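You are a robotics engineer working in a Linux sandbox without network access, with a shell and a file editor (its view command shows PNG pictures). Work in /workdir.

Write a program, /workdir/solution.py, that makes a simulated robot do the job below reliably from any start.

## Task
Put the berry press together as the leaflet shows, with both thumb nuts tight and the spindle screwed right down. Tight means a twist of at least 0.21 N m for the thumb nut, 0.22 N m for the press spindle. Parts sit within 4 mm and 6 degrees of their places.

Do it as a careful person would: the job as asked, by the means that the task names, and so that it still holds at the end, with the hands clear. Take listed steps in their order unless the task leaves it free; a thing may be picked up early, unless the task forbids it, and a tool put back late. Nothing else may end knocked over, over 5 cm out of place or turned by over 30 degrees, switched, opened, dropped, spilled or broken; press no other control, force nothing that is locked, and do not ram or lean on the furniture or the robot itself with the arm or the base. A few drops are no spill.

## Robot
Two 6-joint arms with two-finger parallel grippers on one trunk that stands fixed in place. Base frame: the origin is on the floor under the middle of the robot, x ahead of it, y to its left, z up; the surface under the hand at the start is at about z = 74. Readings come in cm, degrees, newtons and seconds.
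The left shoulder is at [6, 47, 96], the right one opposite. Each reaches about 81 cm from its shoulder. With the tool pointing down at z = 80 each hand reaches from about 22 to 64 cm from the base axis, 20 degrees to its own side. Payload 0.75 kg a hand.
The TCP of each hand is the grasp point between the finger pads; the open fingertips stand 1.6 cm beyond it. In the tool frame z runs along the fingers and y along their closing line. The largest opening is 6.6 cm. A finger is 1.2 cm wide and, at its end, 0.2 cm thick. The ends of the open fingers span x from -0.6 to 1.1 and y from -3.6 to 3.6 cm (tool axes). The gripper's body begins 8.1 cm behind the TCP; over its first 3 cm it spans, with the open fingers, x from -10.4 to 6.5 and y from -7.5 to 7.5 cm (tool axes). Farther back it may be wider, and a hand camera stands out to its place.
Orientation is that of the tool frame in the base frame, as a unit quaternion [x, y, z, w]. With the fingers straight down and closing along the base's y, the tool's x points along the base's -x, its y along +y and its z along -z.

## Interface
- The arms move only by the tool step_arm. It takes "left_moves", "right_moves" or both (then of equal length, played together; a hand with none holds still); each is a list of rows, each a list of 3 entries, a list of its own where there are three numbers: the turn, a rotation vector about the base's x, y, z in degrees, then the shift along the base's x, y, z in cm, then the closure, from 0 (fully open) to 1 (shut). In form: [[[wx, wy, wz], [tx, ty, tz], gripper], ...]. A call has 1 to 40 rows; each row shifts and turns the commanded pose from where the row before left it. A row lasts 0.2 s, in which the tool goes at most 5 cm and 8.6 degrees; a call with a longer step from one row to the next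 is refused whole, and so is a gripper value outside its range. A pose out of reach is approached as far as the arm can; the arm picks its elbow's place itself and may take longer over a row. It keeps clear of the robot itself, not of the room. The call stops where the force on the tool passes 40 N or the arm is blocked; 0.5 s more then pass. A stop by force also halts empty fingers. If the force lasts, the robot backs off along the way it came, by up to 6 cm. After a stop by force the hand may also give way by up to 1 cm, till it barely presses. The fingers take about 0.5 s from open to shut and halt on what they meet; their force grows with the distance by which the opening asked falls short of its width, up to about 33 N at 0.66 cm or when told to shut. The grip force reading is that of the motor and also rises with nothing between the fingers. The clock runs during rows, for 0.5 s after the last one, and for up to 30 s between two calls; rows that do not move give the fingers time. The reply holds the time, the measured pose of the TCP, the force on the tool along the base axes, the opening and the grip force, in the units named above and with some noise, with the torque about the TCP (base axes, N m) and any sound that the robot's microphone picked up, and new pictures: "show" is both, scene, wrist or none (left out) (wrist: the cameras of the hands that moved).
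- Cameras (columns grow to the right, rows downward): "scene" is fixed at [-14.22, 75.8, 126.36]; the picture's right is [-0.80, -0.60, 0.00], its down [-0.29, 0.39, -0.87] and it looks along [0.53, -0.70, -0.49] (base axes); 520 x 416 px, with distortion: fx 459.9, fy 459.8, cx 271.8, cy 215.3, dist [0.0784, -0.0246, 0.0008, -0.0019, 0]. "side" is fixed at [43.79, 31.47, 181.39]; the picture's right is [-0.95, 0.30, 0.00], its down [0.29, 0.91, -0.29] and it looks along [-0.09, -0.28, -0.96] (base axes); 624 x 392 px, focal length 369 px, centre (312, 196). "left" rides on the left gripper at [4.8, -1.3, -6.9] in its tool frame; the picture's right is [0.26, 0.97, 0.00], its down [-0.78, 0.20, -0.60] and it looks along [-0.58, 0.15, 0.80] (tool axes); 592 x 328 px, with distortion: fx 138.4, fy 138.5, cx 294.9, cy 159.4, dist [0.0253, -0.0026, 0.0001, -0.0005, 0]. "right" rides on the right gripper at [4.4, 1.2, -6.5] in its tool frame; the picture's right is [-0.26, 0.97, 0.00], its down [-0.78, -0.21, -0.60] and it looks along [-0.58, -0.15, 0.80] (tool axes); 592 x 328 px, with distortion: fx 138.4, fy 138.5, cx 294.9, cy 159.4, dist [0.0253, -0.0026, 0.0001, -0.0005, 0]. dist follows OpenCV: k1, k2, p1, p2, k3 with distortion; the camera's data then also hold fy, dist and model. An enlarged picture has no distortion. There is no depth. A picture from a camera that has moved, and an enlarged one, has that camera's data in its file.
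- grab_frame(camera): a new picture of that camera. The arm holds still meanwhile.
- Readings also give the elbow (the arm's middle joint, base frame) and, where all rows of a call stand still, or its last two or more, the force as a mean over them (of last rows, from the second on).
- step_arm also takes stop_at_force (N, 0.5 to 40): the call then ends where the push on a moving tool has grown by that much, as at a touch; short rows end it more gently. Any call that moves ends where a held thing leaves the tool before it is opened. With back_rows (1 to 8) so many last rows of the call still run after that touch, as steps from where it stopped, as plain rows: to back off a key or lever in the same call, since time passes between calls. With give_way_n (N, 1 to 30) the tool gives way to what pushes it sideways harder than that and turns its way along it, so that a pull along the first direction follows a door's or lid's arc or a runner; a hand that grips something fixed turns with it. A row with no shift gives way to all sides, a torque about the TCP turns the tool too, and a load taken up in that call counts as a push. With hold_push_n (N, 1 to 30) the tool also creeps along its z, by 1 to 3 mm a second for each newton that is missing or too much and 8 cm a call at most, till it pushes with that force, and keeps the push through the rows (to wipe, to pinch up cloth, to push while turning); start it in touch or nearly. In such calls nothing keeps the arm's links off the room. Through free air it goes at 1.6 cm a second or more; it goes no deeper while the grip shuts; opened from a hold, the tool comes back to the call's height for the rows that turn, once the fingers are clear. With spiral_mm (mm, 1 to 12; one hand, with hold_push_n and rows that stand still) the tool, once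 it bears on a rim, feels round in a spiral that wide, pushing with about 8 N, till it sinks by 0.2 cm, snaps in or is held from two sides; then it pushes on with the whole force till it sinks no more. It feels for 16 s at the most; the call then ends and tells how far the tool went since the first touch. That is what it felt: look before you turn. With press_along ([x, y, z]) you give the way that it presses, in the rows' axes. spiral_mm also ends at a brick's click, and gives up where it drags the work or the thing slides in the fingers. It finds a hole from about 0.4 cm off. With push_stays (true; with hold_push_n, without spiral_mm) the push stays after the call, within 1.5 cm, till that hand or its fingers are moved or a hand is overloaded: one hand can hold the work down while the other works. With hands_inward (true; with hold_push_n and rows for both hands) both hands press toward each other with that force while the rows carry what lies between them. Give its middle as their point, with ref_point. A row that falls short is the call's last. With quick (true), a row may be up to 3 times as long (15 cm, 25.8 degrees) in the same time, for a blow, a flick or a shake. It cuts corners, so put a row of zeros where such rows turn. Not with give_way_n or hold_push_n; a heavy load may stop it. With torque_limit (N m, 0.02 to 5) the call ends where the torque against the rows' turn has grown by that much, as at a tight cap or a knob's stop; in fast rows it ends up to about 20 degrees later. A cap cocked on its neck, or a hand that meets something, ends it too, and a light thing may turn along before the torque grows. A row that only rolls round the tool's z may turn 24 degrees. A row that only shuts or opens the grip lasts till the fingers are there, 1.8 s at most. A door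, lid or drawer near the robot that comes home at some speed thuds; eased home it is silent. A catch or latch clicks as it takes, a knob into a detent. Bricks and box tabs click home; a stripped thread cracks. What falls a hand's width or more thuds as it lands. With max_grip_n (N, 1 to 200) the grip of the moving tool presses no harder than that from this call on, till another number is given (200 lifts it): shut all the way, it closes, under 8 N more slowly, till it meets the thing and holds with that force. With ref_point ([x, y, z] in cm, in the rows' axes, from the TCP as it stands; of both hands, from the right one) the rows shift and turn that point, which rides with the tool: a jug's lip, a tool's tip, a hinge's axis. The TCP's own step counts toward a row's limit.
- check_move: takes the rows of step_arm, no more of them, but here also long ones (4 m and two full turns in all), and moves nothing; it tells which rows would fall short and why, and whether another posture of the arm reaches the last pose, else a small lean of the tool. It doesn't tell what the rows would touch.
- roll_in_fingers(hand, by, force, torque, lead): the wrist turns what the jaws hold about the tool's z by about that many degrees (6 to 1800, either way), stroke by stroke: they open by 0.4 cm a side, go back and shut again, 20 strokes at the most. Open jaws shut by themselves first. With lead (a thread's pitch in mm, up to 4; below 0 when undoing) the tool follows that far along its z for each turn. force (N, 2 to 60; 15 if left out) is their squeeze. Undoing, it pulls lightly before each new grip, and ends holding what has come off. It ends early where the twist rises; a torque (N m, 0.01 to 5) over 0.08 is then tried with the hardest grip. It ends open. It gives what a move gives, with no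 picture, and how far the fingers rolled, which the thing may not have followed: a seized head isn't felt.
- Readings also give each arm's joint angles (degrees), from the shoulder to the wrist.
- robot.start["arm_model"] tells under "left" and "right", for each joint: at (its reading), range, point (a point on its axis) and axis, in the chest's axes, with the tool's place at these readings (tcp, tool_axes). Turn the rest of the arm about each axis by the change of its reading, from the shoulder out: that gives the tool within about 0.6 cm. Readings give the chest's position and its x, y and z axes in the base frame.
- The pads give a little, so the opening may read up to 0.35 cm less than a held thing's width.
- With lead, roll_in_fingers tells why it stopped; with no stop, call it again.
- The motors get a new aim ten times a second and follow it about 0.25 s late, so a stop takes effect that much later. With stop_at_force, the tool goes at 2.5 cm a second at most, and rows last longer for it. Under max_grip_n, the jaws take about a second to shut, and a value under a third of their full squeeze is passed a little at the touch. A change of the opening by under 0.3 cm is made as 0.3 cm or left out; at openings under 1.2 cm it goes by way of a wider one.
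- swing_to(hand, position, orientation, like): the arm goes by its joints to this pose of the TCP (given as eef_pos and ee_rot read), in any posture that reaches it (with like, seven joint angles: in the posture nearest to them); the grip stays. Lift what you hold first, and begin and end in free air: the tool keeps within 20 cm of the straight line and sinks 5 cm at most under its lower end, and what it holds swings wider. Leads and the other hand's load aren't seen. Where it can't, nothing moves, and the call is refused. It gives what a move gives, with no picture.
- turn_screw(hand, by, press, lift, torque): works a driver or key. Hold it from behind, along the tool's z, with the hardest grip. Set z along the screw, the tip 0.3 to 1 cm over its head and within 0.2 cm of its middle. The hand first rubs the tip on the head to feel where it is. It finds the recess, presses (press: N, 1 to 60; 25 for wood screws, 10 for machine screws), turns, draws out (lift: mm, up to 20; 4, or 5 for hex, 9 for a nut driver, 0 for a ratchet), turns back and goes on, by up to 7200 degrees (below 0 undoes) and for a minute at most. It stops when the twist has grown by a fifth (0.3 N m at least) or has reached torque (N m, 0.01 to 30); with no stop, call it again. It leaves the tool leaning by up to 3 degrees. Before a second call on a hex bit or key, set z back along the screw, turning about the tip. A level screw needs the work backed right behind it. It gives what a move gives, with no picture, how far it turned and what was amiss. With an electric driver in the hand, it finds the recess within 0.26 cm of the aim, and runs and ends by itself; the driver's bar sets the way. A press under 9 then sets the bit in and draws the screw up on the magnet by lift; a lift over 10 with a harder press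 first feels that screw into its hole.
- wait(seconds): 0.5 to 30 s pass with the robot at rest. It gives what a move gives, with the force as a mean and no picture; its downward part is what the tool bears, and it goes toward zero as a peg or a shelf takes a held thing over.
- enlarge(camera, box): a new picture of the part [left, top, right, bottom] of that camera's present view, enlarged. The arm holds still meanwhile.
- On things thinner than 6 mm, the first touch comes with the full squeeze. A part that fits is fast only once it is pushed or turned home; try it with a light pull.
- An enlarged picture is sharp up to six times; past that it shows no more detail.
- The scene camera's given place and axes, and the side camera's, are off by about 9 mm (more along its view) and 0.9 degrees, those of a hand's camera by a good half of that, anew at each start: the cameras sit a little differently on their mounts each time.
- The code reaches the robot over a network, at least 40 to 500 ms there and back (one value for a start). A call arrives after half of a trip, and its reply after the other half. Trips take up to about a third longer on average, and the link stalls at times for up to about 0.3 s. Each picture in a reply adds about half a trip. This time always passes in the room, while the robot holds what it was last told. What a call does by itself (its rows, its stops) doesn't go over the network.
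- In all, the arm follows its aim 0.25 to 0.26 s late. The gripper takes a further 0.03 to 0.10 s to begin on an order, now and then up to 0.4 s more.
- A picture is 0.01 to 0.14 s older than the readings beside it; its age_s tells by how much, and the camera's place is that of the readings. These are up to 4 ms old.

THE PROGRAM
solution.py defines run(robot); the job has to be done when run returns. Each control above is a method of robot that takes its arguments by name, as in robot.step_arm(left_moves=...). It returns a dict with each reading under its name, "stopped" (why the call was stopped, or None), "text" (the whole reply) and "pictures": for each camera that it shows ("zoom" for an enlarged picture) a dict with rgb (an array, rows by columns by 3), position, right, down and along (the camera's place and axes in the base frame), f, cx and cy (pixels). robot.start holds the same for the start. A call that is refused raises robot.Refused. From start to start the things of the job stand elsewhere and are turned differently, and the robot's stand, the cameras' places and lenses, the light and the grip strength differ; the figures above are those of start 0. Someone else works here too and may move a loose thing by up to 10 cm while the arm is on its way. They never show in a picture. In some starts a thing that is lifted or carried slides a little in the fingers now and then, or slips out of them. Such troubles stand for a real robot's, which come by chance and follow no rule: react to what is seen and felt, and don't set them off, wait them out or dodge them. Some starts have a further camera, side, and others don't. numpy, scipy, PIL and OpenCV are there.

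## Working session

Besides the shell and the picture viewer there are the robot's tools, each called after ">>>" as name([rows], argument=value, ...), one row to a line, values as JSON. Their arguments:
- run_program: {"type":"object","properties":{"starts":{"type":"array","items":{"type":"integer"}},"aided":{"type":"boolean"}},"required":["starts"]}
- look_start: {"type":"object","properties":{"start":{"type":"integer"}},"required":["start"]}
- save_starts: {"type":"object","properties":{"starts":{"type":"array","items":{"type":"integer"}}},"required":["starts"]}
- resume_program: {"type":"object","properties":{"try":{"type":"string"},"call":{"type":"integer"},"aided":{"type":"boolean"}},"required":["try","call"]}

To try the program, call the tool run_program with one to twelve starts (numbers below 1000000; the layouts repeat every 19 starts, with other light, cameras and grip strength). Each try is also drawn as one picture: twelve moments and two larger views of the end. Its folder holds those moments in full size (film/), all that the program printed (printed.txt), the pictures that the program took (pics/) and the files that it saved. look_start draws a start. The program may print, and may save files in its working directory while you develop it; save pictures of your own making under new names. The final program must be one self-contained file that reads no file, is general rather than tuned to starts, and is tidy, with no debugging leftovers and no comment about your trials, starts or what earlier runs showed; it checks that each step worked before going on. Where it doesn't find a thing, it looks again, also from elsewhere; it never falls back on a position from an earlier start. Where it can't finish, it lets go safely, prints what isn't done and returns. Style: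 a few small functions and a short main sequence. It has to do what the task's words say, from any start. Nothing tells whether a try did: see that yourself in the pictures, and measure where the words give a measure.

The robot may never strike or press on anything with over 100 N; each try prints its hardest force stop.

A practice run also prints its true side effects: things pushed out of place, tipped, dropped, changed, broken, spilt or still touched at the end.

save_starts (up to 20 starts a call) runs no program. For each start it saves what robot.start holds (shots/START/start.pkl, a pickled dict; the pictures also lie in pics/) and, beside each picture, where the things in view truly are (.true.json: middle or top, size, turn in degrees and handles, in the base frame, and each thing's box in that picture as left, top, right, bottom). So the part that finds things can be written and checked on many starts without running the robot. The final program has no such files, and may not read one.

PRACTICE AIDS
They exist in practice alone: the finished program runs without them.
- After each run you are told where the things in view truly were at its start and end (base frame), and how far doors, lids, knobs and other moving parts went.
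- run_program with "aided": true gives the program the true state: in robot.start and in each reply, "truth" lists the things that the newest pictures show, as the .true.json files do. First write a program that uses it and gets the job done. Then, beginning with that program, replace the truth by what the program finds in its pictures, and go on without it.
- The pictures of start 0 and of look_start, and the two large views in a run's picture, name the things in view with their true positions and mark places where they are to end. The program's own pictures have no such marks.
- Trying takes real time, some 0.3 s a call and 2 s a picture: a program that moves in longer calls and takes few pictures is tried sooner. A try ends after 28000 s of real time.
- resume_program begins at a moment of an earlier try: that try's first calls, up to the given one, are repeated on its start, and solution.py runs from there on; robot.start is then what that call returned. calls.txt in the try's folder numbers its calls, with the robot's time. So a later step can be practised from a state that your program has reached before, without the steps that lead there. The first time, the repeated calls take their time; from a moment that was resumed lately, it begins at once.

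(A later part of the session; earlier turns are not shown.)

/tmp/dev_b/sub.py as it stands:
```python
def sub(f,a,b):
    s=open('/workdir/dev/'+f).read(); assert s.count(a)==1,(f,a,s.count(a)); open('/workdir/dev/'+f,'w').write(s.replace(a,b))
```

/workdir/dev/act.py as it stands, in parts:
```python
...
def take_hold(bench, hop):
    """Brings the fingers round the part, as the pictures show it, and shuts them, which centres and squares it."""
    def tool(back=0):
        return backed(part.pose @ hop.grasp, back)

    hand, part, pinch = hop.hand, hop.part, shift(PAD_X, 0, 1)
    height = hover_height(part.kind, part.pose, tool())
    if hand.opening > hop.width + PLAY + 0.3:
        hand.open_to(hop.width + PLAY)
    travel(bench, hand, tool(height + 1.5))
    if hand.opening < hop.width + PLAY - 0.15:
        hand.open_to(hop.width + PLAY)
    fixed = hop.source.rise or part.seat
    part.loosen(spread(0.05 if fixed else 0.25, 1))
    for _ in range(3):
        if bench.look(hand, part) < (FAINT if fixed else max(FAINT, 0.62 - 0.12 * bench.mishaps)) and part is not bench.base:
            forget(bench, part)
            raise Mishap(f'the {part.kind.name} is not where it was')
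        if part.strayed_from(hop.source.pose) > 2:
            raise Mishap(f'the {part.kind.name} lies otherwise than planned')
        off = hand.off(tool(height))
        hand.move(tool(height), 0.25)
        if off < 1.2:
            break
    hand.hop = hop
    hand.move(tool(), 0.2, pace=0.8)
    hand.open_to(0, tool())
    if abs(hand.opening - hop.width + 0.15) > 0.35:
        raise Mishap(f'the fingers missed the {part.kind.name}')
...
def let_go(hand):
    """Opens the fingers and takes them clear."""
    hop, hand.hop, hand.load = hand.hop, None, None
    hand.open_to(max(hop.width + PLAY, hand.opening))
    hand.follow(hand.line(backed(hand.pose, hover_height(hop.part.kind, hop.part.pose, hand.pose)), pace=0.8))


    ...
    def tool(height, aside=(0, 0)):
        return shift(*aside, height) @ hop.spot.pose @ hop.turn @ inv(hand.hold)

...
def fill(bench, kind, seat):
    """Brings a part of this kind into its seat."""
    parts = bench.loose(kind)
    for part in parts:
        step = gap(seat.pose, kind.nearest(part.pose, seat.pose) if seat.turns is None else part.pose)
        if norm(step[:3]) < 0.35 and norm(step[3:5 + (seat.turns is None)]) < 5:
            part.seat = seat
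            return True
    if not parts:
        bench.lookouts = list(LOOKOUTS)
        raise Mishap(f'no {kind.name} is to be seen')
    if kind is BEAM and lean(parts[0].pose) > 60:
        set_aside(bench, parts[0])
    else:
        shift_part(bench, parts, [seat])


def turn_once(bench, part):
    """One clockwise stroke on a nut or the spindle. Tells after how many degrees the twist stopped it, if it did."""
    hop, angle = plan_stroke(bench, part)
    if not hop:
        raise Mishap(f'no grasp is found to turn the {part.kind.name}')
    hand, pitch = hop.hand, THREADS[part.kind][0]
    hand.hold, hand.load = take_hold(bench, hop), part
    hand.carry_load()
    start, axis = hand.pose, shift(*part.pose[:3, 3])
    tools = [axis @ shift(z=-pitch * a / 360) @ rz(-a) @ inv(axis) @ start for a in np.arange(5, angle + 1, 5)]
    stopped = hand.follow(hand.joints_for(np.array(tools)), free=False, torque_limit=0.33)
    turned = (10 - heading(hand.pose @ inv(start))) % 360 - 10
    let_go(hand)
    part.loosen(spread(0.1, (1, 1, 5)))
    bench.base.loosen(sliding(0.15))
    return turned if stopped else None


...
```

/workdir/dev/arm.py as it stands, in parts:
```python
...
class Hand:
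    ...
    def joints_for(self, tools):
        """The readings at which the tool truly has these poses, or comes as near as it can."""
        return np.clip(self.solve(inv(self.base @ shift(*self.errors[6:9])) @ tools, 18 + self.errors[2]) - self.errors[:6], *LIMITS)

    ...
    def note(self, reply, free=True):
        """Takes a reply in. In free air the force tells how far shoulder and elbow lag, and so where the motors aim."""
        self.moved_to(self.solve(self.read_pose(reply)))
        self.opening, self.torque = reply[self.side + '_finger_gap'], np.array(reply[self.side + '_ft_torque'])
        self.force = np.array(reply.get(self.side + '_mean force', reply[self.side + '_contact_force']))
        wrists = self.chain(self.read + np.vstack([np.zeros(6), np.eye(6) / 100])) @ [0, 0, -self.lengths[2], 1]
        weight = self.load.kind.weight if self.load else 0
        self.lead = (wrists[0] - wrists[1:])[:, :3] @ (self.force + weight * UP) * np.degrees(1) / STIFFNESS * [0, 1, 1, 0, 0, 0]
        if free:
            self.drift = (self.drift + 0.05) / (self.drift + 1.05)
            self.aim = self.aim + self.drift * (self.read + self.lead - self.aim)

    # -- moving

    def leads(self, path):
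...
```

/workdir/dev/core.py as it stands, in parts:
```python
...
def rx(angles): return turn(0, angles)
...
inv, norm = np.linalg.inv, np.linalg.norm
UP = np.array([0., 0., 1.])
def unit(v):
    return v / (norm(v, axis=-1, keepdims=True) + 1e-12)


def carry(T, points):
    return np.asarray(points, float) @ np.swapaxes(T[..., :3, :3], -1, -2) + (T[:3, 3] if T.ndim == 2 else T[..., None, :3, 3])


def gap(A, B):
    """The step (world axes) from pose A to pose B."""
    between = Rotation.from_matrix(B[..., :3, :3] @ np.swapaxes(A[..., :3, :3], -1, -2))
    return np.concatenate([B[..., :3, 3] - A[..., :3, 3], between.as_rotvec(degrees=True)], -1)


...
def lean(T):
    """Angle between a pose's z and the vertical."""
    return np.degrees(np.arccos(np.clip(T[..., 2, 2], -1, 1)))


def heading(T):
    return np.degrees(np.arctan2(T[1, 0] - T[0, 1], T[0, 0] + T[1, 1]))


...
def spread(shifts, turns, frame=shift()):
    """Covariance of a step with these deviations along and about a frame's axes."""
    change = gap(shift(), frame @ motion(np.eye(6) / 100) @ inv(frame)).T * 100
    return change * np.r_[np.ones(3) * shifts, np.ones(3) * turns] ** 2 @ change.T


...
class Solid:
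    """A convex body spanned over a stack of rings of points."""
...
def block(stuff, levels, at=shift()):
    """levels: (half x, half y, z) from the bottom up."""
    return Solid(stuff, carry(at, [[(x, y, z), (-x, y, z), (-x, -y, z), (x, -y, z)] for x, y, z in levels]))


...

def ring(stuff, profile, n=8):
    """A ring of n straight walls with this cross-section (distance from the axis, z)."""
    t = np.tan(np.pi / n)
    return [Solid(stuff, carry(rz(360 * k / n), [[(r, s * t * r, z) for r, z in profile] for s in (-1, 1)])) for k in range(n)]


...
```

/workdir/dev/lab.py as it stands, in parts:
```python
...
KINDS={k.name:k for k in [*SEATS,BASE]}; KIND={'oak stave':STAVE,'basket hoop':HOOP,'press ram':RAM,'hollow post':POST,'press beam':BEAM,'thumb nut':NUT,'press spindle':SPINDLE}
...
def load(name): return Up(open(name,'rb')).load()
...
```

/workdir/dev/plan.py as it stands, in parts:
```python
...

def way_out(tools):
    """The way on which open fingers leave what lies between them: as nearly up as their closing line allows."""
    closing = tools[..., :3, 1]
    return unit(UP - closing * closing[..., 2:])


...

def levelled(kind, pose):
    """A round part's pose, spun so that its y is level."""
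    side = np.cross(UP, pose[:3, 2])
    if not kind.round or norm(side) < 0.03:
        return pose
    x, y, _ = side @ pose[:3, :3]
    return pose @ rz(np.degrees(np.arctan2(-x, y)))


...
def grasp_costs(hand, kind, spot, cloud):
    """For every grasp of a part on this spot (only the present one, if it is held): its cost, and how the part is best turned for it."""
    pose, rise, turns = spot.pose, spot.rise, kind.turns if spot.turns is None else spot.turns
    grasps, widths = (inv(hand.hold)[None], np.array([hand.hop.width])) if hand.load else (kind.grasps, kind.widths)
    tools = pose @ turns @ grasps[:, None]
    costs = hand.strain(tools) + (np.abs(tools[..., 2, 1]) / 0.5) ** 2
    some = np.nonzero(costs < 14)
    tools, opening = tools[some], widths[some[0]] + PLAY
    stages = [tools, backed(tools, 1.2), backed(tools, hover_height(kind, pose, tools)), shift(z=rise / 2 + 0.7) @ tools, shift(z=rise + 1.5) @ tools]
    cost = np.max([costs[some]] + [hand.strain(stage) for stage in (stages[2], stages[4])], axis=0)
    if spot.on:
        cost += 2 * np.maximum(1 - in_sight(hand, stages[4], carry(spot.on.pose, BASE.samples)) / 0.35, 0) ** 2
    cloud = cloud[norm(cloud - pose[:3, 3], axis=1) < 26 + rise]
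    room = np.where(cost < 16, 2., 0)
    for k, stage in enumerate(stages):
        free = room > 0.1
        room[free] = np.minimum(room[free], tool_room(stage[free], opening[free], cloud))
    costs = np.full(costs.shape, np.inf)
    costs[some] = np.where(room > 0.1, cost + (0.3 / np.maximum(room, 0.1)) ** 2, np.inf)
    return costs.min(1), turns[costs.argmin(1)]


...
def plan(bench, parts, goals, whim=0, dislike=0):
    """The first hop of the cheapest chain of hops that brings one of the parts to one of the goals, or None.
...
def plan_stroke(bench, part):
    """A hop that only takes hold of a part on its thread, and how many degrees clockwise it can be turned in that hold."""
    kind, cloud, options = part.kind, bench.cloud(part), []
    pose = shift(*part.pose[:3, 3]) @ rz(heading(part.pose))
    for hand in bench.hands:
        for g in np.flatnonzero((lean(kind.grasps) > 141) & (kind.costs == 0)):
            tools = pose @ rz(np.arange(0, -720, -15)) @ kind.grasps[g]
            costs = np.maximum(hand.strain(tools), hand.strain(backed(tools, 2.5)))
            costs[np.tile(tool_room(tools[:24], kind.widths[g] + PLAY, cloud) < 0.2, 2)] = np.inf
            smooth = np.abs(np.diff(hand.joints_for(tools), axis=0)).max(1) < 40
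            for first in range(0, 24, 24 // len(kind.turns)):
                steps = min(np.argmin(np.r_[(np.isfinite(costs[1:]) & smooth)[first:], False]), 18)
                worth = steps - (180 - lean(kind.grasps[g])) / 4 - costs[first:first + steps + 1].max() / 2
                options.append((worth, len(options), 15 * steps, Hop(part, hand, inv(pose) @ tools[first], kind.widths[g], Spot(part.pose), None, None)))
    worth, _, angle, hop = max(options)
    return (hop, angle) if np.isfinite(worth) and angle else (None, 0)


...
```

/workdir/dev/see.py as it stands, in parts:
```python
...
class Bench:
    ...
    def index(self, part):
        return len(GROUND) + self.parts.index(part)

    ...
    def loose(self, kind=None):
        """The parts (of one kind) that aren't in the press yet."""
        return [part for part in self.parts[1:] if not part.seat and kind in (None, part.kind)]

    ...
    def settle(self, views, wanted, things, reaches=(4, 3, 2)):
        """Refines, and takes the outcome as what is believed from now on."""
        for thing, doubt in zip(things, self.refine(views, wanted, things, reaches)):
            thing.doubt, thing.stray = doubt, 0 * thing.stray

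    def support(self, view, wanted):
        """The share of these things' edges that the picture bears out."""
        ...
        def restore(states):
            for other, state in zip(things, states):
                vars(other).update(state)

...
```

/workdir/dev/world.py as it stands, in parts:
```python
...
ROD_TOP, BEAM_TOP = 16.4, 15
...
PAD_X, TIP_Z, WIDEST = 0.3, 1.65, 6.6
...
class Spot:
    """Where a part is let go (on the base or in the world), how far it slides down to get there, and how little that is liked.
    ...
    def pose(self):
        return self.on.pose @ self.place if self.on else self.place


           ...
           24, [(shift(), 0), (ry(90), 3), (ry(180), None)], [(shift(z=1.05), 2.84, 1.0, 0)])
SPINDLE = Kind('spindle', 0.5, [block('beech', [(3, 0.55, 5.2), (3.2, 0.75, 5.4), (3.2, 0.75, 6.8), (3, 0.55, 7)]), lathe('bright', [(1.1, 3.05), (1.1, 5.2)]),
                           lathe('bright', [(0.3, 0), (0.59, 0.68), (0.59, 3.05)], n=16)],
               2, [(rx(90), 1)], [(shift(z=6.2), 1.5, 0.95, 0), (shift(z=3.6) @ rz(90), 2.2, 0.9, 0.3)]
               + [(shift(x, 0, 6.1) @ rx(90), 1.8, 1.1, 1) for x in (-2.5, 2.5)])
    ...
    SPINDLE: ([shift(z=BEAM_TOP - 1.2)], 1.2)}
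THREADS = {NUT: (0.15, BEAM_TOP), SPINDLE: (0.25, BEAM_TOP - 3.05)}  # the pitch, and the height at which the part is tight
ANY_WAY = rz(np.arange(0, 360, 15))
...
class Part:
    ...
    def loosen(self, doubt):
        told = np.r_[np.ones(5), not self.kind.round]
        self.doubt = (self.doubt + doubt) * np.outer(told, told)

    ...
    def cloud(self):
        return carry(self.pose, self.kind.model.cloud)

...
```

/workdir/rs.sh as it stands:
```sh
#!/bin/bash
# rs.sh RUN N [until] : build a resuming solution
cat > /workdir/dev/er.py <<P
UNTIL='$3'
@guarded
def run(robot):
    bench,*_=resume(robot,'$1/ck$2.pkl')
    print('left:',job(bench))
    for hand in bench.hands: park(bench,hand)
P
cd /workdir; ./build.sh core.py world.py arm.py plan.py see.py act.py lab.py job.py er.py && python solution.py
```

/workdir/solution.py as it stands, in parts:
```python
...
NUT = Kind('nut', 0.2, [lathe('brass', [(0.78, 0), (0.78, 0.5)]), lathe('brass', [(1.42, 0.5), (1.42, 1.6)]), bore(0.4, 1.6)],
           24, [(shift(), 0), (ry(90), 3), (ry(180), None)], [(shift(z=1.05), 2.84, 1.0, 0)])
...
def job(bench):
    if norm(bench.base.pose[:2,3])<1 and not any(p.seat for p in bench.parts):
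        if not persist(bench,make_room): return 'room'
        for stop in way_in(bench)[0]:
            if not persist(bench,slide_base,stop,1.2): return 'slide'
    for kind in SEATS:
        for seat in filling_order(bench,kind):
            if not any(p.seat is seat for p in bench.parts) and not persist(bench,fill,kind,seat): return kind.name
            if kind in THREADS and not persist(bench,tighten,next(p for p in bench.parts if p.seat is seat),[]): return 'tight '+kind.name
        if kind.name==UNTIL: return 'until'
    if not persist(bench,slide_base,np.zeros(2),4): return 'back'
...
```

View /tmp/a.png

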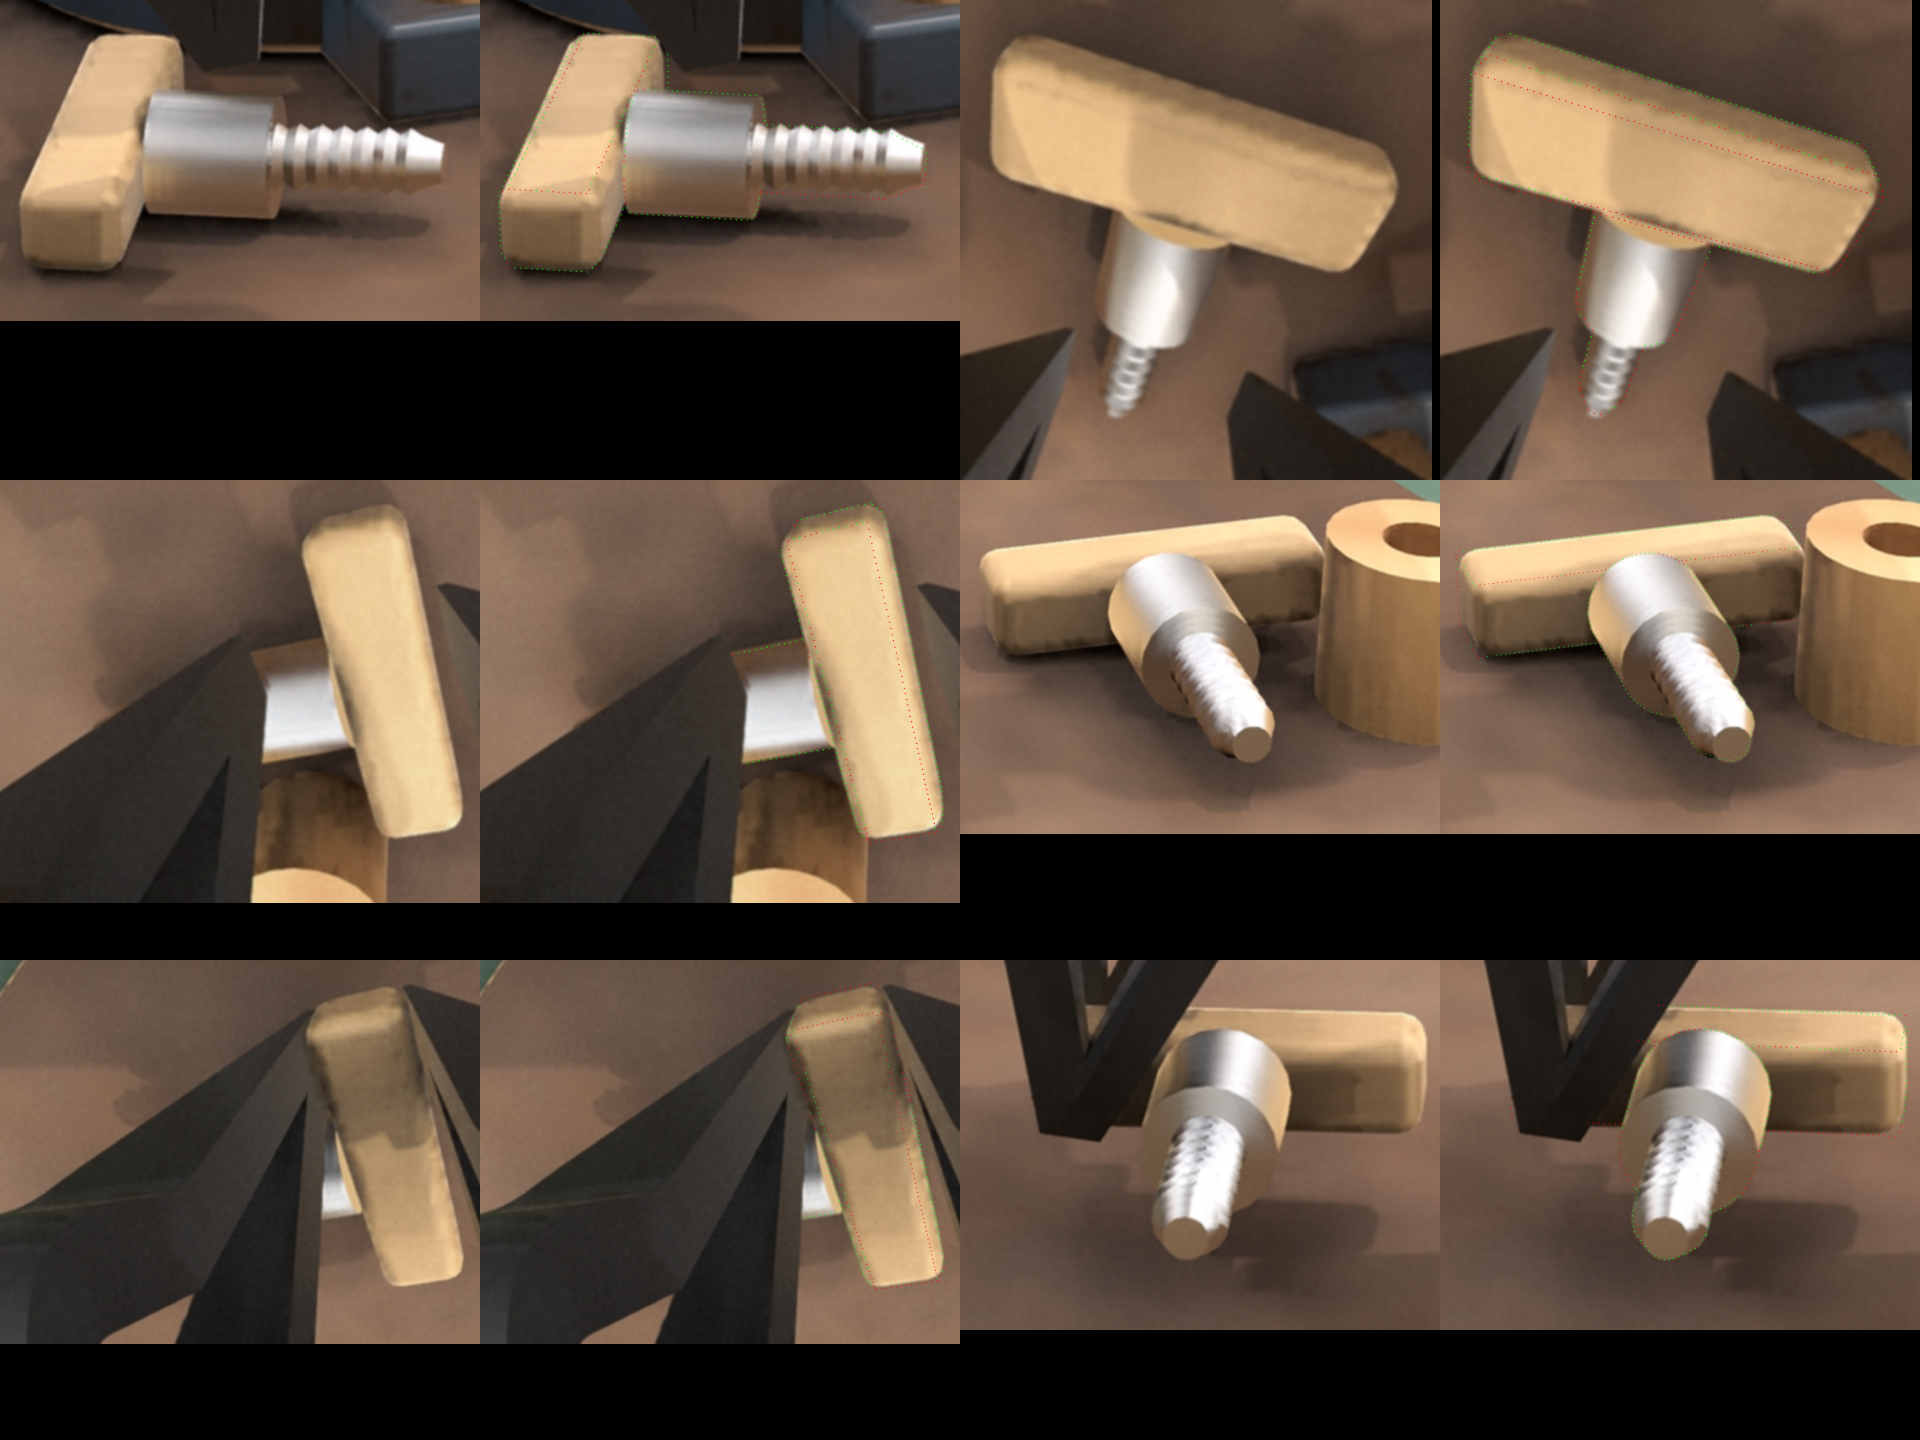

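```bash
cd /workdir/dev; python - <<'P'
from sub import sub
sub('core.py','''def ring(stuff, profile, n=8):''','''def rounded(stuff, x, y, z0, z1, r):
    """A block whose edges are so round that only its outline shows."""
    corner = np.radians(np.repeat([0, 90, 180, 270], 3) + np.tile([0, 45, 90], 4))
    inner = np.repeat([(1, 1), (-1, 1), (-1, -1), (1, -1)], 3, axis=0) * [x - r, y - r]
    levels = [(0.1, z0), (0.7, z0 + 0.3 * r), (1, z0 + r), (1, z1 - r), (0.7, z1 - 0.3 * r), (0.1, z1)]
    solid = Solid(stuff, [np.c_[inner + k * r * np.c_[np.cos(corner), np.sin(corner)], np.full(12, z)] for k, z in levels])
    solid.crease[:] = False
    return solid


def ring(stuff, profile, n=8):''')
sub('world.py',"[block('beech', [(3, 0.55, 5.2), (3.2, 0.75, 5.4), (3.2, 0.75, 6.8), (3, 0.55, 7)]), lathe","[rounded('beech', 3.2, 0.79, 5.2, 7, 0.33), lathe")
sub('world.py',"SPINDLE: (0.25, BEAM_TOP - 3.05)","SPINDLE: (0.4, BEAM_TOP - 3.05)")
s=open('plan.py').read()
a=s.index('def way_out('); b=s.index('def levelled(')
s=s[:a]+'''def way_out(kind, tools):
    """The way on which open fingers leave a part: as nearly up as their closing line allows, but straight back from under the spindle's handle."""
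    closing = tools[..., :3, 1]
    return -tools[..., :3, 2] if kind is SPINDLE else unit(UP - closing * closing[..., 2:])


def backed(kind, tools, distance):
    result = tools.copy()
    result[..., :3, 3] += way_out(kind, tools) * np.asarray(distance)[..., None]
    return result


def hover_height(kind, pose, tools):
    """How far the fingers have to back off to be clear of the part."""
    tips, way = tools[..., :3, 3] + TIP_Z * tools[..., :3, 2], way_out(kind, tools)
    return np.clip((way @ carry(pose, kind.model.cloud).T).max(-1) - (way * tips).sum(-1) + 1.5, 2.7, 8)


'''+s[b:]
open('plan.py','w').write(s)
sub('plan.py','backed(tools, 1.2), backed(tools, hover','backed(kind, tools, 1.2), backed(kind, tools, hover')
sub('plan.py','backed(tools, 2.5)','backed(kind, tools, 3)')
sub('act.py','return backed(part.pose @ hop.grasp, back)','return backed(part.kind, part.pose @ hop.grasp, back)')
sub('act.py','backed(hand.pose, hover_height(','backed(hop.part.kind, hand.pose, hover_height(')
sub('act.py','tool(height + 1.5)','tool(height)')
sub('act.py','np.arange(5, angle + 1, 5)','np.r_[2, np.arange(7.5, angle + 1, 7.5)]')
sub('act.py','''        if norm(step[:3]) < 0.35 and''','''        if norm(step[:2]) < 0.35 and -3 < step[2] < 0.35 and''')
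sub('arm.py','18 + self.errors[2])','25 + self.errors[2])')
sub('arm.py','''            self.aim = self.aim + self.drift * (self.read + self.lead - self.aim)
''','''            self.aim = self.aim + self.drift * (self.read + self.lead - self.aim)
        if np.abs(self.read + self.lead - self.aim).max() > 8:
            self.aim = self.read + self.lead
''')
P
cat > o15.py <<'P'
import sys; from lab import *
for a in sys.argv[2:]:
    b,v,i=restore(f'/workdir/runs/{sys.argv[1]}/st/{int(a):04d}.pkl'); p=b.parts[i]; p0=p.pose; p.loosen(spread(.1,1))
    b.settle(v,[b.index(p)],[p]); print(a,p.kind.name,[round(b.support(x,[b.index(p)]),2) for x in v],gap(p0,p.pose))
P
python o15.py 032_start1 1049 1057 1061 1072 1076 1135 1147 1151 1159 1163 1173
cat > o16.py <<'P'
import sys; from lab import *
n,b,*_=load('/workdir/runs/'+sys.argv[1]); kind=KINDS[sys.argv[2]]; seat=b.seats[kind][0]; part=b.loose(kind)[0]
for h in b.hands:
    c,t=grasp_costs(h,kind,seat,b.cloud(part)); c0,_=grasp_costs(h,kind,Spot(part.pose),b.cloud(part))
    print(h.side,'seat',[(float(kind.widths[g]),int(180-lean(kind.grasps[g])),round(float(c[g]),1)) for g in np.flatnonzero(np.isfinite(c))])
    print(h.side,'source',[(float(kind.widths[g]),int(180-lean(kind.grasps[g])),round(float(c0[g]),1)) for g in np.flatnonzero(np.isfinite(c0))])
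for k in range(5):
    hop=plan(b,[part],[seat]); 
    if not hop: break
    part.pose=hop.spot.pose@hop.turn; print(hop.hand.side,hop.width,part.middle,heading(part.pose@rx(-90)))
    if hop.spot is seat: break
P
python o16.py 032_start1/ck1043.pkl spindle
```

```text
1049 spindle [0.74, 0.84, 0.81] [ 0.   -0.   -0.04  0.36 -0.49 -0.09]
1057 spindle [0.61, 0.82, 0.55] [ 0.02 -0.02  0.02 -1.08 -1.55  0.4 ]
1061 spindle [0.73, 0.83, 0.71] [ 0.   -0.02  0.   -0.59 -1.1   0.16]
1072 spindle [0.81, 0.91, 0.81] [-0.   -0.01 -0.02  0.18 -0.41  0.05]
1076 spindle [0.69, 0.81, 0.75] [-0.01 -0.01 -0.03  0.28 -0.25  0.22]
1135 spindle [0.56, 0.61, 0.49] [ 0.06  0.12 -0.06  0.46 -0.13 -0.21]
1147 spindle [0.53, 0.73, 0.7] [-0.02  0.01  0.02  1.61 -1.09  0.21]
1151 spindle [0.69, 0.72, 0.69] [-0.02  0.01  0.01  1.84 -0.9   0.33]
1159 spindle [0.33, 0.41, 0.68] [-0.1  -0.19  0.03 -0.59  1.56 -0.01]
1163 spindle [0.4, 0.6, 0.4] [-0.01 -0.04  0.06  0.76 -0.27  0.87]
1173 spindle [0.43, 0.55, 0.47] [-0.03 -0.03  0.05  0.81 -0.05  1.13]
left seat [(1.5, 82, 8.2), (1.5, 74, 7.2), (1.5, 67, 6.3), (1.5, 60, 5.2), (1.5, 52, 4.0), (1.5, 45, 2.6), (1.5, 30, 0.8), (1.5, 22, 0.5), (1.5, 15, 0.3), (1.5, 7, 0.1), (1.5, 0, 1.0), (1.5, 7, 0.6), (1.5, 14, 0.5), (1.5, 22, 0.7), (1.5, 30, 1.0), (1.5, 44, 3.1), (1.5, 52, 4.4), (1.5, 59, 5.2), (1.5, 67, 6.2), (1.5, 75, 7.1), (1.5, 82, 8.2), (2.2, 82, 8.2), (2.2, 74, 6.9), (2.2, 67, 6.0), (2.2, 67, 6.3), (2.2, 75, 7.2), (2.2, 82, 8.3)]
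left source []
right seat [(1.5, 82, 8.9), (1.5, 74, 7.5), (1.5, 67, 6.4), (1.5, 60, 5.0), (1.5, 52, 3.9), (1.5, 45, 2.2), (1.5, 30, 0.7), (1.5, 22, 1.5), (1.5, 22, 2.5), (1.5, 30, 1.6), (1.5, 44, 3.3), (1.5, 52, 4.3), (1.5, 59, 5.2), (1.5, 67, 6.0), (1.5, 75, 7.2), (1.5, 82, 8.3), (2.2, 82, 8.8), (2.2, 74, 7.6), (2.2, 67, 6.5), (2.2, 67, 6.6), (2.2, 75, 7.8), (2.2, 82, 9.1)]
right source [(2.2, 150, 13.2), (1.8, 89, 7.7), (1.8, 89, 3.1), (1.8, 89, 2.4), (1.8, 89, 5.5), (1.8, 90, 3.1), (1.8, 90, 2.4), (1.8, 90, 5.5), (1.8, 90, 7.7)]
right 1.8 [-12.25 -22.97   1.1 ] 150.0
right 2.2 [-6.77  2.85 17.33] 87.3252985966235
```

```bash
cd /workdir
./rs.sh 030_start1 588; sed -i 's/^    for kind in SEATS:$/    for kind in [k for k in SEATS if k is not NUT]:/' solution.py; grep -c "is not NUT" solution.py
```

```text
1
```

>>> resume_program(try="030_start1", call=588, aided=true)

```text
start 1: the program ran to its end; ended at 1400 s after 291 calls; force stops 0; side effects: none; picture: runs/033_start1/film.png
truly, at the start (base frame, cm): oak stave middle [37.5, 19.0, 79.3], turned -90.0 degrees; oak stave middle [37.5, 24.5, 79.3], turned -90.0 degrees; oak stave middle [37.5, 30.0, 79.3], turned -90.0 degrees; oak stave middle [37.5, 35.5, 79.3], turned -90.0 degrees; oak stave middle [44.5, 19.0, 79.3], turned -90.0 degrees; oak stave middle [44.5, 24.5, 79.3], turned -90.0 degrees; oak stave middle [44.5, 30.0, 79.3], turned -90.0 degrees; oak stave middle [44.5, 35.5, 79.3], turned -90.0 degrees; basket hoop middle [40.5, -18.5, 76.0], turned -90.0 degrees; press ram middle [37.2, -30.8, 79.9], turned 46.0 degrees; press beam middle [30.2, 4.3, 76.2], turned -93.0 degrees; hollow post middle [52.5, 22.0, 80.7], turned -90.0 degrees; hollow post middle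 [52.5, 30.0, 80.7], turned -90.0 degrees; thumb nut middle [25.0, -12.4, 75.3], turned 88.0 degrees; thumb nut middle [24.6, -30.8, 75.0], turned -88.0 degrees; press spindle middle [46.2, -29.6, 76.3], turned 161.0 degrees
truly, at the end (base frame, cm): oak stave middle [37.0, 2.3, 81.3], turned 178.0 degrees; oak stave middle [46.0, 2.0, 81.3], turned 178.0 degrees; oak stave middle [38.2, -0.9, 81.3], turned -137.0 degrees; oak stave middle [38.4, 5.4, 81.3], turned 133.0 degrees; oak stave middle [41.6, 6.6, 81.3], turned 89.0 degrees; oak stave middle [44.7, 5.2, 81.3], turned -137.0 degrees; oak stave middle [41.4, -2.4, 81.3], turned -92.0 degrees; oak stave middle [44.6, -1.1, 81.3], turned -47.0 degrees; basket hoop middle [41.5, 2.1, 84.4], turned 89.0 degrees; press ram middle [41.4, 2.2, 81.9], turned 14.0 degrees; press beam middle [41.5, 2.2, 89.2], turned -92.0 degrees; hollow post middle [41.2, -6.5, 82.7], turned -144.0 degrees; hollow post middle [41.8, 10.7, 82.7], turned -144.0 degrees; thumb nut middle [24.9, -12.4, 75.2], turned 84.0 degrees; thumb nut middle [24.5, -30.8, 75.0], turned -87.0 degrees; press spindle middle [41.5, 2.2, 90.7], turned 90.0 degrees
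left: None
```

```bash
cd /workdir; grep -E "PLAN|DONE|FAILED|MISHAP|STROKE|TURNED|STOPPED|SOUND|FORGET|identify|HAUL" runs/033_start1/log.txt | sed 's/  */ /g; s/the commanded pose.*//' | cut -c1-170; awk '{n=substr($1,2)+0; if(n>=790&&n<=845)print}' runs/033_start1/log.txt | grep -v send | sed 's/  */ /g' | cut -c1-180
```

```text
[588 0s] PLAN beam [-13.89 23.84 0.99] left 3.2 tilt 0>0 to [-6.83 3.24 13.03] [-53. 51. 49. 2. 81. 41.]
[625 914s] DONE fill beam mishaps 0 cpu 12
[625 914s] PLAN spindle [ 1.1 -31.6 1.3] right 1.8 tilt 4>7 to [-14. -26. 1.1] [47. 41. 96. 4. 47. 65.]
[654 955s] PLAN spindle [-12.25 -22.65 1.07] right 1.8 tilt 2>8 to [-14. -26. 1.1] [46. 44. 90. -1. 53. 38.]
[682 987s] PLAN spindle [-13.86 -22.44 1.1 ] right 2.2 tilt 9>83 to [-6.81 3.29 13.83] [ 79. 64. 53. -96. 75. 113.]
[711 1028s] DONE fill spindle mishaps 0 cpu 32
[711 1028s] STROKE spindle [-6.85 3.4 13.09] 270 left tilt 0
[723 1060s] TURNED None
[723 1060s] STROKE spindle [-6.89 3.38 12.96] 210 left tilt 0
[734 1086s] TURNED None
[734 1086s] STROKE spindle [-6.89 3.63 12.9 ] 180 left tilt 0
[744 1110s] TURNED None
[744 1110s] STROKE spindle [-6.99 3.53 13.28] 180 left tilt 0
[755 1134s] TURNED None
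[755 1134s] STROKE spindle [-7.01 3.46 12.99] 180 left tilt 0
[765 1158s] TURNED None
[765 1158s] STROKE spindle [-7.01 3.63 12.63] 180 left tilt 0
[776 1183s] TURNED None
[776 1183s] STROKE spindle [-6.99 3.57 12.61] 180 left tilt 0
[786 1206s] TURNED None
[786 1206s] STROKE spindle [-6.99 3.48 12.61] 180 left tilt 0
[797 1230s] TURNED None
[797 1230s] STROKE spindle [-7.01 3.5 12.69] 180 left tilt 0
[808 1255s] TURNED None
[808 1255s] STROKE spindle [-6.96 3.51 12.35] 180 left tilt 0
[819 1279s] TURNED None
[819 1279s] STROKE spindle [-7.12 3.5 12.59] 180 left tilt 0
[831 1305s] TURNED None
[831 1305s] STROKE spindle [-7.05 3.49 12.19] 180 left tilt 0
[840 1324s] STOPPED stopped in row 10 (left hand): the torque grew by the amount asked; 
[843 1328s] TURNED 59.36152662182727
[843 1328s] STROKE spindle [-6.94 3.28 12.09] 270 left tilt 0
[851 1343s] STOPPED stopped in row 4 (left hand): the torque grew by the amount asked; 
[854 1348s] TURNED 7.788051949064744
[854 1348s] DONE tighten spindle mishaps 0 cpu 56
[854 1348s] PLAN base [-8.22 3.22 8.23] left 0.0 tilt 38>38 to [-2.31 1.1 0.03] [-62. 45. 100. 77. 29. 113.]
[873 1383s] HAUL [ 3.39 -3.68 0.01] [ 3.6 -3.77 -0.11 -1.09 0.25 1.47] F [-17.8 22.2 5.6] 0.0
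[878 1387s] DONE slide_base mishaps 0 cpu 62
[790 1212s] look l b0.65 q0.65 hand [-0.02 0.01 0.01 -0.05 -0.04 -0.02] spindle [ 0.06 -0.23 -0.15 -2.32 -1.13 -0.22] at [-6.92 3.26 15.96] lean 0.2 true-est [ 0.12 0.04 -0.06] til
[791 1216s] follow 2 miss [-0.01 0.28 -0.1 0.02 0.19 0.29] F [ 12. -16.1 3. ] M [0.26 0.09 0.02] lead [-1.16 0.27]
[792 1218s] follow 1 miss [ 0.08 0.17 -0.03 0.02 0.18 0.13] F [-8.6 11.4 -4.2] M [-0.18 -0.09 -0.03] lead [ 0.34 -0.45]
[793 1220s] follow 4 miss [ 0.06 0.08 0.14 0.07 -0.06 -0.14] F [ 5.9 -7.1 1.7] M [-0.04 0.09 0.04] lead [-0.36 0.26]
[794 1221s] open 0.00 -> 1.53 F33.0 [-0.04 -0.08 -0.14 -0.14 -0.08 -0.02]
[795 1227s] follow 25 miss [0.03 0.04 0.44 1.64 0.89 0.52] F [ 2.4 -2.4 -3.6] M [-0.28 -0.12 0.04] lead [-1. -0.39] foot [-7.01 3.5 12.69]
[796 1228s] open 2.30 -> 2.31 F0.1 [-0.13 0.1 0.49 1.78 1.44 -0.24]
[797 1230s] follow 4 miss [ 0.01 -0. -0.13 1.82 1.4 0.02] F [-11.7 15.8 -4.7] M [-0.22 -0.11 0. ] lead [ 0.72 -0.17]
[797 1230s] TURNED None
[797 1230s] STROKE spindle [-7.01 3.5 12.69] 180 left tilt 0
[798 1237s] follow 27 miss [-0.11 -0.01 0.18 2.26 1.68 -0.27] F [ 15.1 -19.9 4.6] M [0.2 0.14 0.02] lead [-1.26 0.06]
[801 1237s] look l b0.64 q0.62 hand [ 0.01 0.01 0. -0.1 -0.05 -0.06] spindle [ 0.06 -0.21 -0.32 -2.05 -0.53 -0.06] at [-6.94 3.3 15.87] lean 0.3 true-est [ 0.04 0.1 -0.07] tilt 0 y
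[802 1241s] follow 2 miss [ 0.08 0.17 -0.18 0.18 0.09 0.12] F [ 12.7 -16.6 3. ] M [0.26 0.07 0.01] lead [-1.21 0.27]
[803 1243s] follow 4 miss [ 0.07 0.24 -0.27 0.01 -0.1 0.21] F [ 10.8 -13.6 2.1] M [ 0.26 0.14 -0.02] lead [-0.88 0.41]
[804 1244s] follow 1 miss [ 0.02 0.1 -0.12 -0.43 0.01 0.21] F [-8.1 10.9 -3. ] M [-0.11 -0.22 -0.02] lead [ 0.4 -0.48]
[805 1245s] open 0.00 -> 1.53 F32.8 [-0.05 -0.07 0.36 0.14 0.08 -0.14]
[806 1252s] follow 25 miss [0.16 0. 0.18 1.83 1.28 0.48] F [ 8.8 -10.3 -0.2] M [-0.3 -0.16 0.04] lead [-1.03 0.07] foot [-6.96 3.51 12.35]
[807 1253s] open 2.30 -> 2.35 F0.1 [ 0.05 -0.07 0.63 1.59 1.14 -0.01]
[808 1255s] follow 4 miss [ 0.01 -0.2 -0.19 1.79 1.29 -0.27] F [-11.6 15.5 -5.2] M [-0.24 -0.11 -0.01] lead [ 0.56 -0.12]
[808 1255s] TURNED None
[808 1255s] STROKE spindle [-6.96 3.51 12.35] 180 left tilt 0
[809 1262s] follow 27 miss [-0.02 -0.08 0.27 1.95 1.52 -0.51] F [ 14.8 -20.2 4.3] M [0.24 0.06 0.04] lead [-1.3 -0.01]
[812 1262s] look l b0.64 q0.62 hand [-0.01 -0.02 0. -0.05 0. 0.07] spindle [ 0.02 -0.22 -0.06 -2.61 -0.71 -0.05] at [-6.93 3.3 15.79] lean 0.3 true-est [ 0.13 0.1 -0.09] tilt 0 yaw
[813 1266s] follow 2 miss [ 0.1 0.09 -0.22 0.35 0.67 0.65] F [ 13. -16.7 2.9] M [0.24 0.1 0.04] lead [-1.27 0.22]
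[814 1267s] follow 4 miss [-0.04 0.25 -0.01 -0.04 0.05 0.4 ] F [ 12.2 -15.5 1.7] M [0.15 0.23 0.03] lead [-1.19 0.36]
[815 1269s] follow 1 miss [-0.03 0. -0.09 -0.1 -0.17 0.06] F [-7.9 10.4 -2.4] M [-0.16 -0.09 0.04] lead [ 0.49 -0.39]
[816 1270s] open 0.00 -> 1.53 F32.9 [-0.03 0.01 -0. 0.08 -0.14 0. ]
[817 1276s] follow 25 miss [-0.04 0.01 0.51 1.64 1.08 0.61] F [-1. 2.2 -4.2] M [0. 0.08 0.03] lead [-0.66 -0.49] foot [-7.12 3.5 12.59]
[818 1277s] open 2.30 -> 2.31 F0.1 [-0.08 0.01 0.43 1.63 1.37 -0.25]
[819 1279s] follow 4 miss [ 0.07 -0.11 -0.13 2.11 1.69 -0.28] F [-11.5 15.7 -5.2] M [-0.16 -0.17 0.05] lead [ 0.56 -0.18]
[819 1279s] TURNED None
[819 1279s] STROKE spindle [-7.12 3.5 12.59] 180 left tilt 0
[820 1286s] follow 30 miss [-0.07 -0. -0.18 2.35 1.58 0.2 ] F [ 13.6 -18.2 4.2] M [0.17 0.11 0. ] lead [-1.09 0.11]
[823 1286s] look l b0.65 q0.62 hand [ 0. -0. 0.02 -0.06 -0. -0.1 ] spindle [ 0.19 -0.23 -0.39 -2.09 -0.69 -0.08] at [-6.91 3.29 15.71] lean 0.4 true-est [ 0.11 0.01 -0.11] tilt 0 y
[824 1290s] follow 2 miss [ 0. 0.16 0.12 -0.11 0.18 -0.25] F [ 12.4 -16.7 3. ] M [0.26 0.11 0.01] lead [-1.23 0.26]
[825 1292s] follow 4 miss [ 0.19 0.31 0.04 0.14 -0.23 -0.06] F [ 1.8 -1.9 3.9] M [0.16 0.23 0.01] lead [0.7 0.53]
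[826 1294s] follow 1 miss [ 0.11 0.2 -0.06 -0.14 0.07 -0.06] F [-7.7 10.2 -2.2] M [ 0.11 0.01 -0.02] lead [ 0.5 -0.38]
[827 1295s] follow 1 miss [ 0.06 0.07 0.06 -0.14 0.08 0.04] F [-9.5 12.8 -3. ] M [-0.19 -0.15 -0.02] lead [ 0.58 -0.49]
[828 1296s] open 0.00 -> 1.53 F33.1 [-0.02 -0.02 -0. 0.09 -0.13 0. ]
[829 1302s] follow 25 miss [ 0.05 -0.08 0.19 1.96 1.5 0.84] F [ 10.5 -13.1 1. ] M [-0.13 0.12 0.07] lead [-0.97 0.26] foot [-7.05 3.49 12.19]
[830 1303s] open 2.30 -> 2.35 F0.0 [-0.08 -0.02 0.66 1.69 1.14 0.32]
[831 1305s] follow 4 miss [ 0.1 -0.17 -0. 2.1 1.7 0.05] F [-11.1 15.4 -4.8] M [-0.24 -0.11 -0.04] lead [ 0.6 -0.07]
[831 1305s] TURNED None
[831 1305s] STROKE spindle [-7.05 3.49 12.19] 180 left tilt 0
[832 1312s] follow 27 miss [-0.18 -0.13 0.2 2.34 1.73 -0.18] F [ 5.3 -7.5 -0.6] M [0.08 0.02 0.03] lead [-0.98 -0.28]
[835 1312s] look l b0.65 q0.62 hand [-0.01 -0.03 0.01 -0.09 -0.08 0.05] spindle [ 0.1 -0.2 -0.07 -2.35 -1.12 0.01] at [-6.94 3.3 15.62] lean 0.2 true-est [ 0.04 0.1 -0.12] tilt 0 y
[836 1316s] follow 2 miss [ 0.06 0.28 0.01 -0.04 0.3 0.19] F [ 12.4 -16.6 2.7] M [0.23 0.1 0.04] lead [-1.27 0.24]
[837 1317s] follow 1 miss [ 0.02 0.12 -0.14 -0.03 -0.15 0.35] F [0.2 0.4 0.8] M [-0.23 -0.07 -0.07] lead [0.21 0.11]
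[838 1319s] follow 4 miss [-0.02 0.01 -0.18 0.21 0.37 0.03] F [ 1.1 -1.4 3.9] M [ 0.34 0.09 -0.01] lead [0.77 0.52]
[839 1320s] open 0.00 -> 1.53 F32.6 [ 0.03 -0.02 -0.04 -0.11 0.03 0.11]
[840 1324s] STOPPED stopped in row 10 (left hand): the torque grew by the amount asked; the commanded pose is now the measured one
[841 1325s] follow 25 miss [ 0.51 -0.37 0.17 0.73 0.96 120.63] F [ 4.1 -5.2 2.2] M [ 0.12 0.16 -0.11] lead [0.13 0.4 ] foot [-6.94 3.28 12.09]
[842 1326s] open 2.30 -> 2.31 F0.1 [ 0.04 -0.06 0.08 -0.07 -0.08 0.4 ]
[843 1328s] follow 4 miss [ 0.1 -0.22 0.36 -0.38 -0.25 0.52] F [-11. 13.6 -4.8] M [-0.21 -0.15 0.02] lead [ 0.5 -0.44]
[843 1328s] TURNED 59.36152662182727
[843 1328s] STROKE spindle [-6.94 3.28 12.09] 270 left tilt 0
[844 1334s] follow 27 miss [ 0. 0.15 -0.16 1.89 1.47 0.07] F [ 13.5 -17.1 3.4] M [ 0.23 0.11 -0.01] lead [-1.17 0.28]
```

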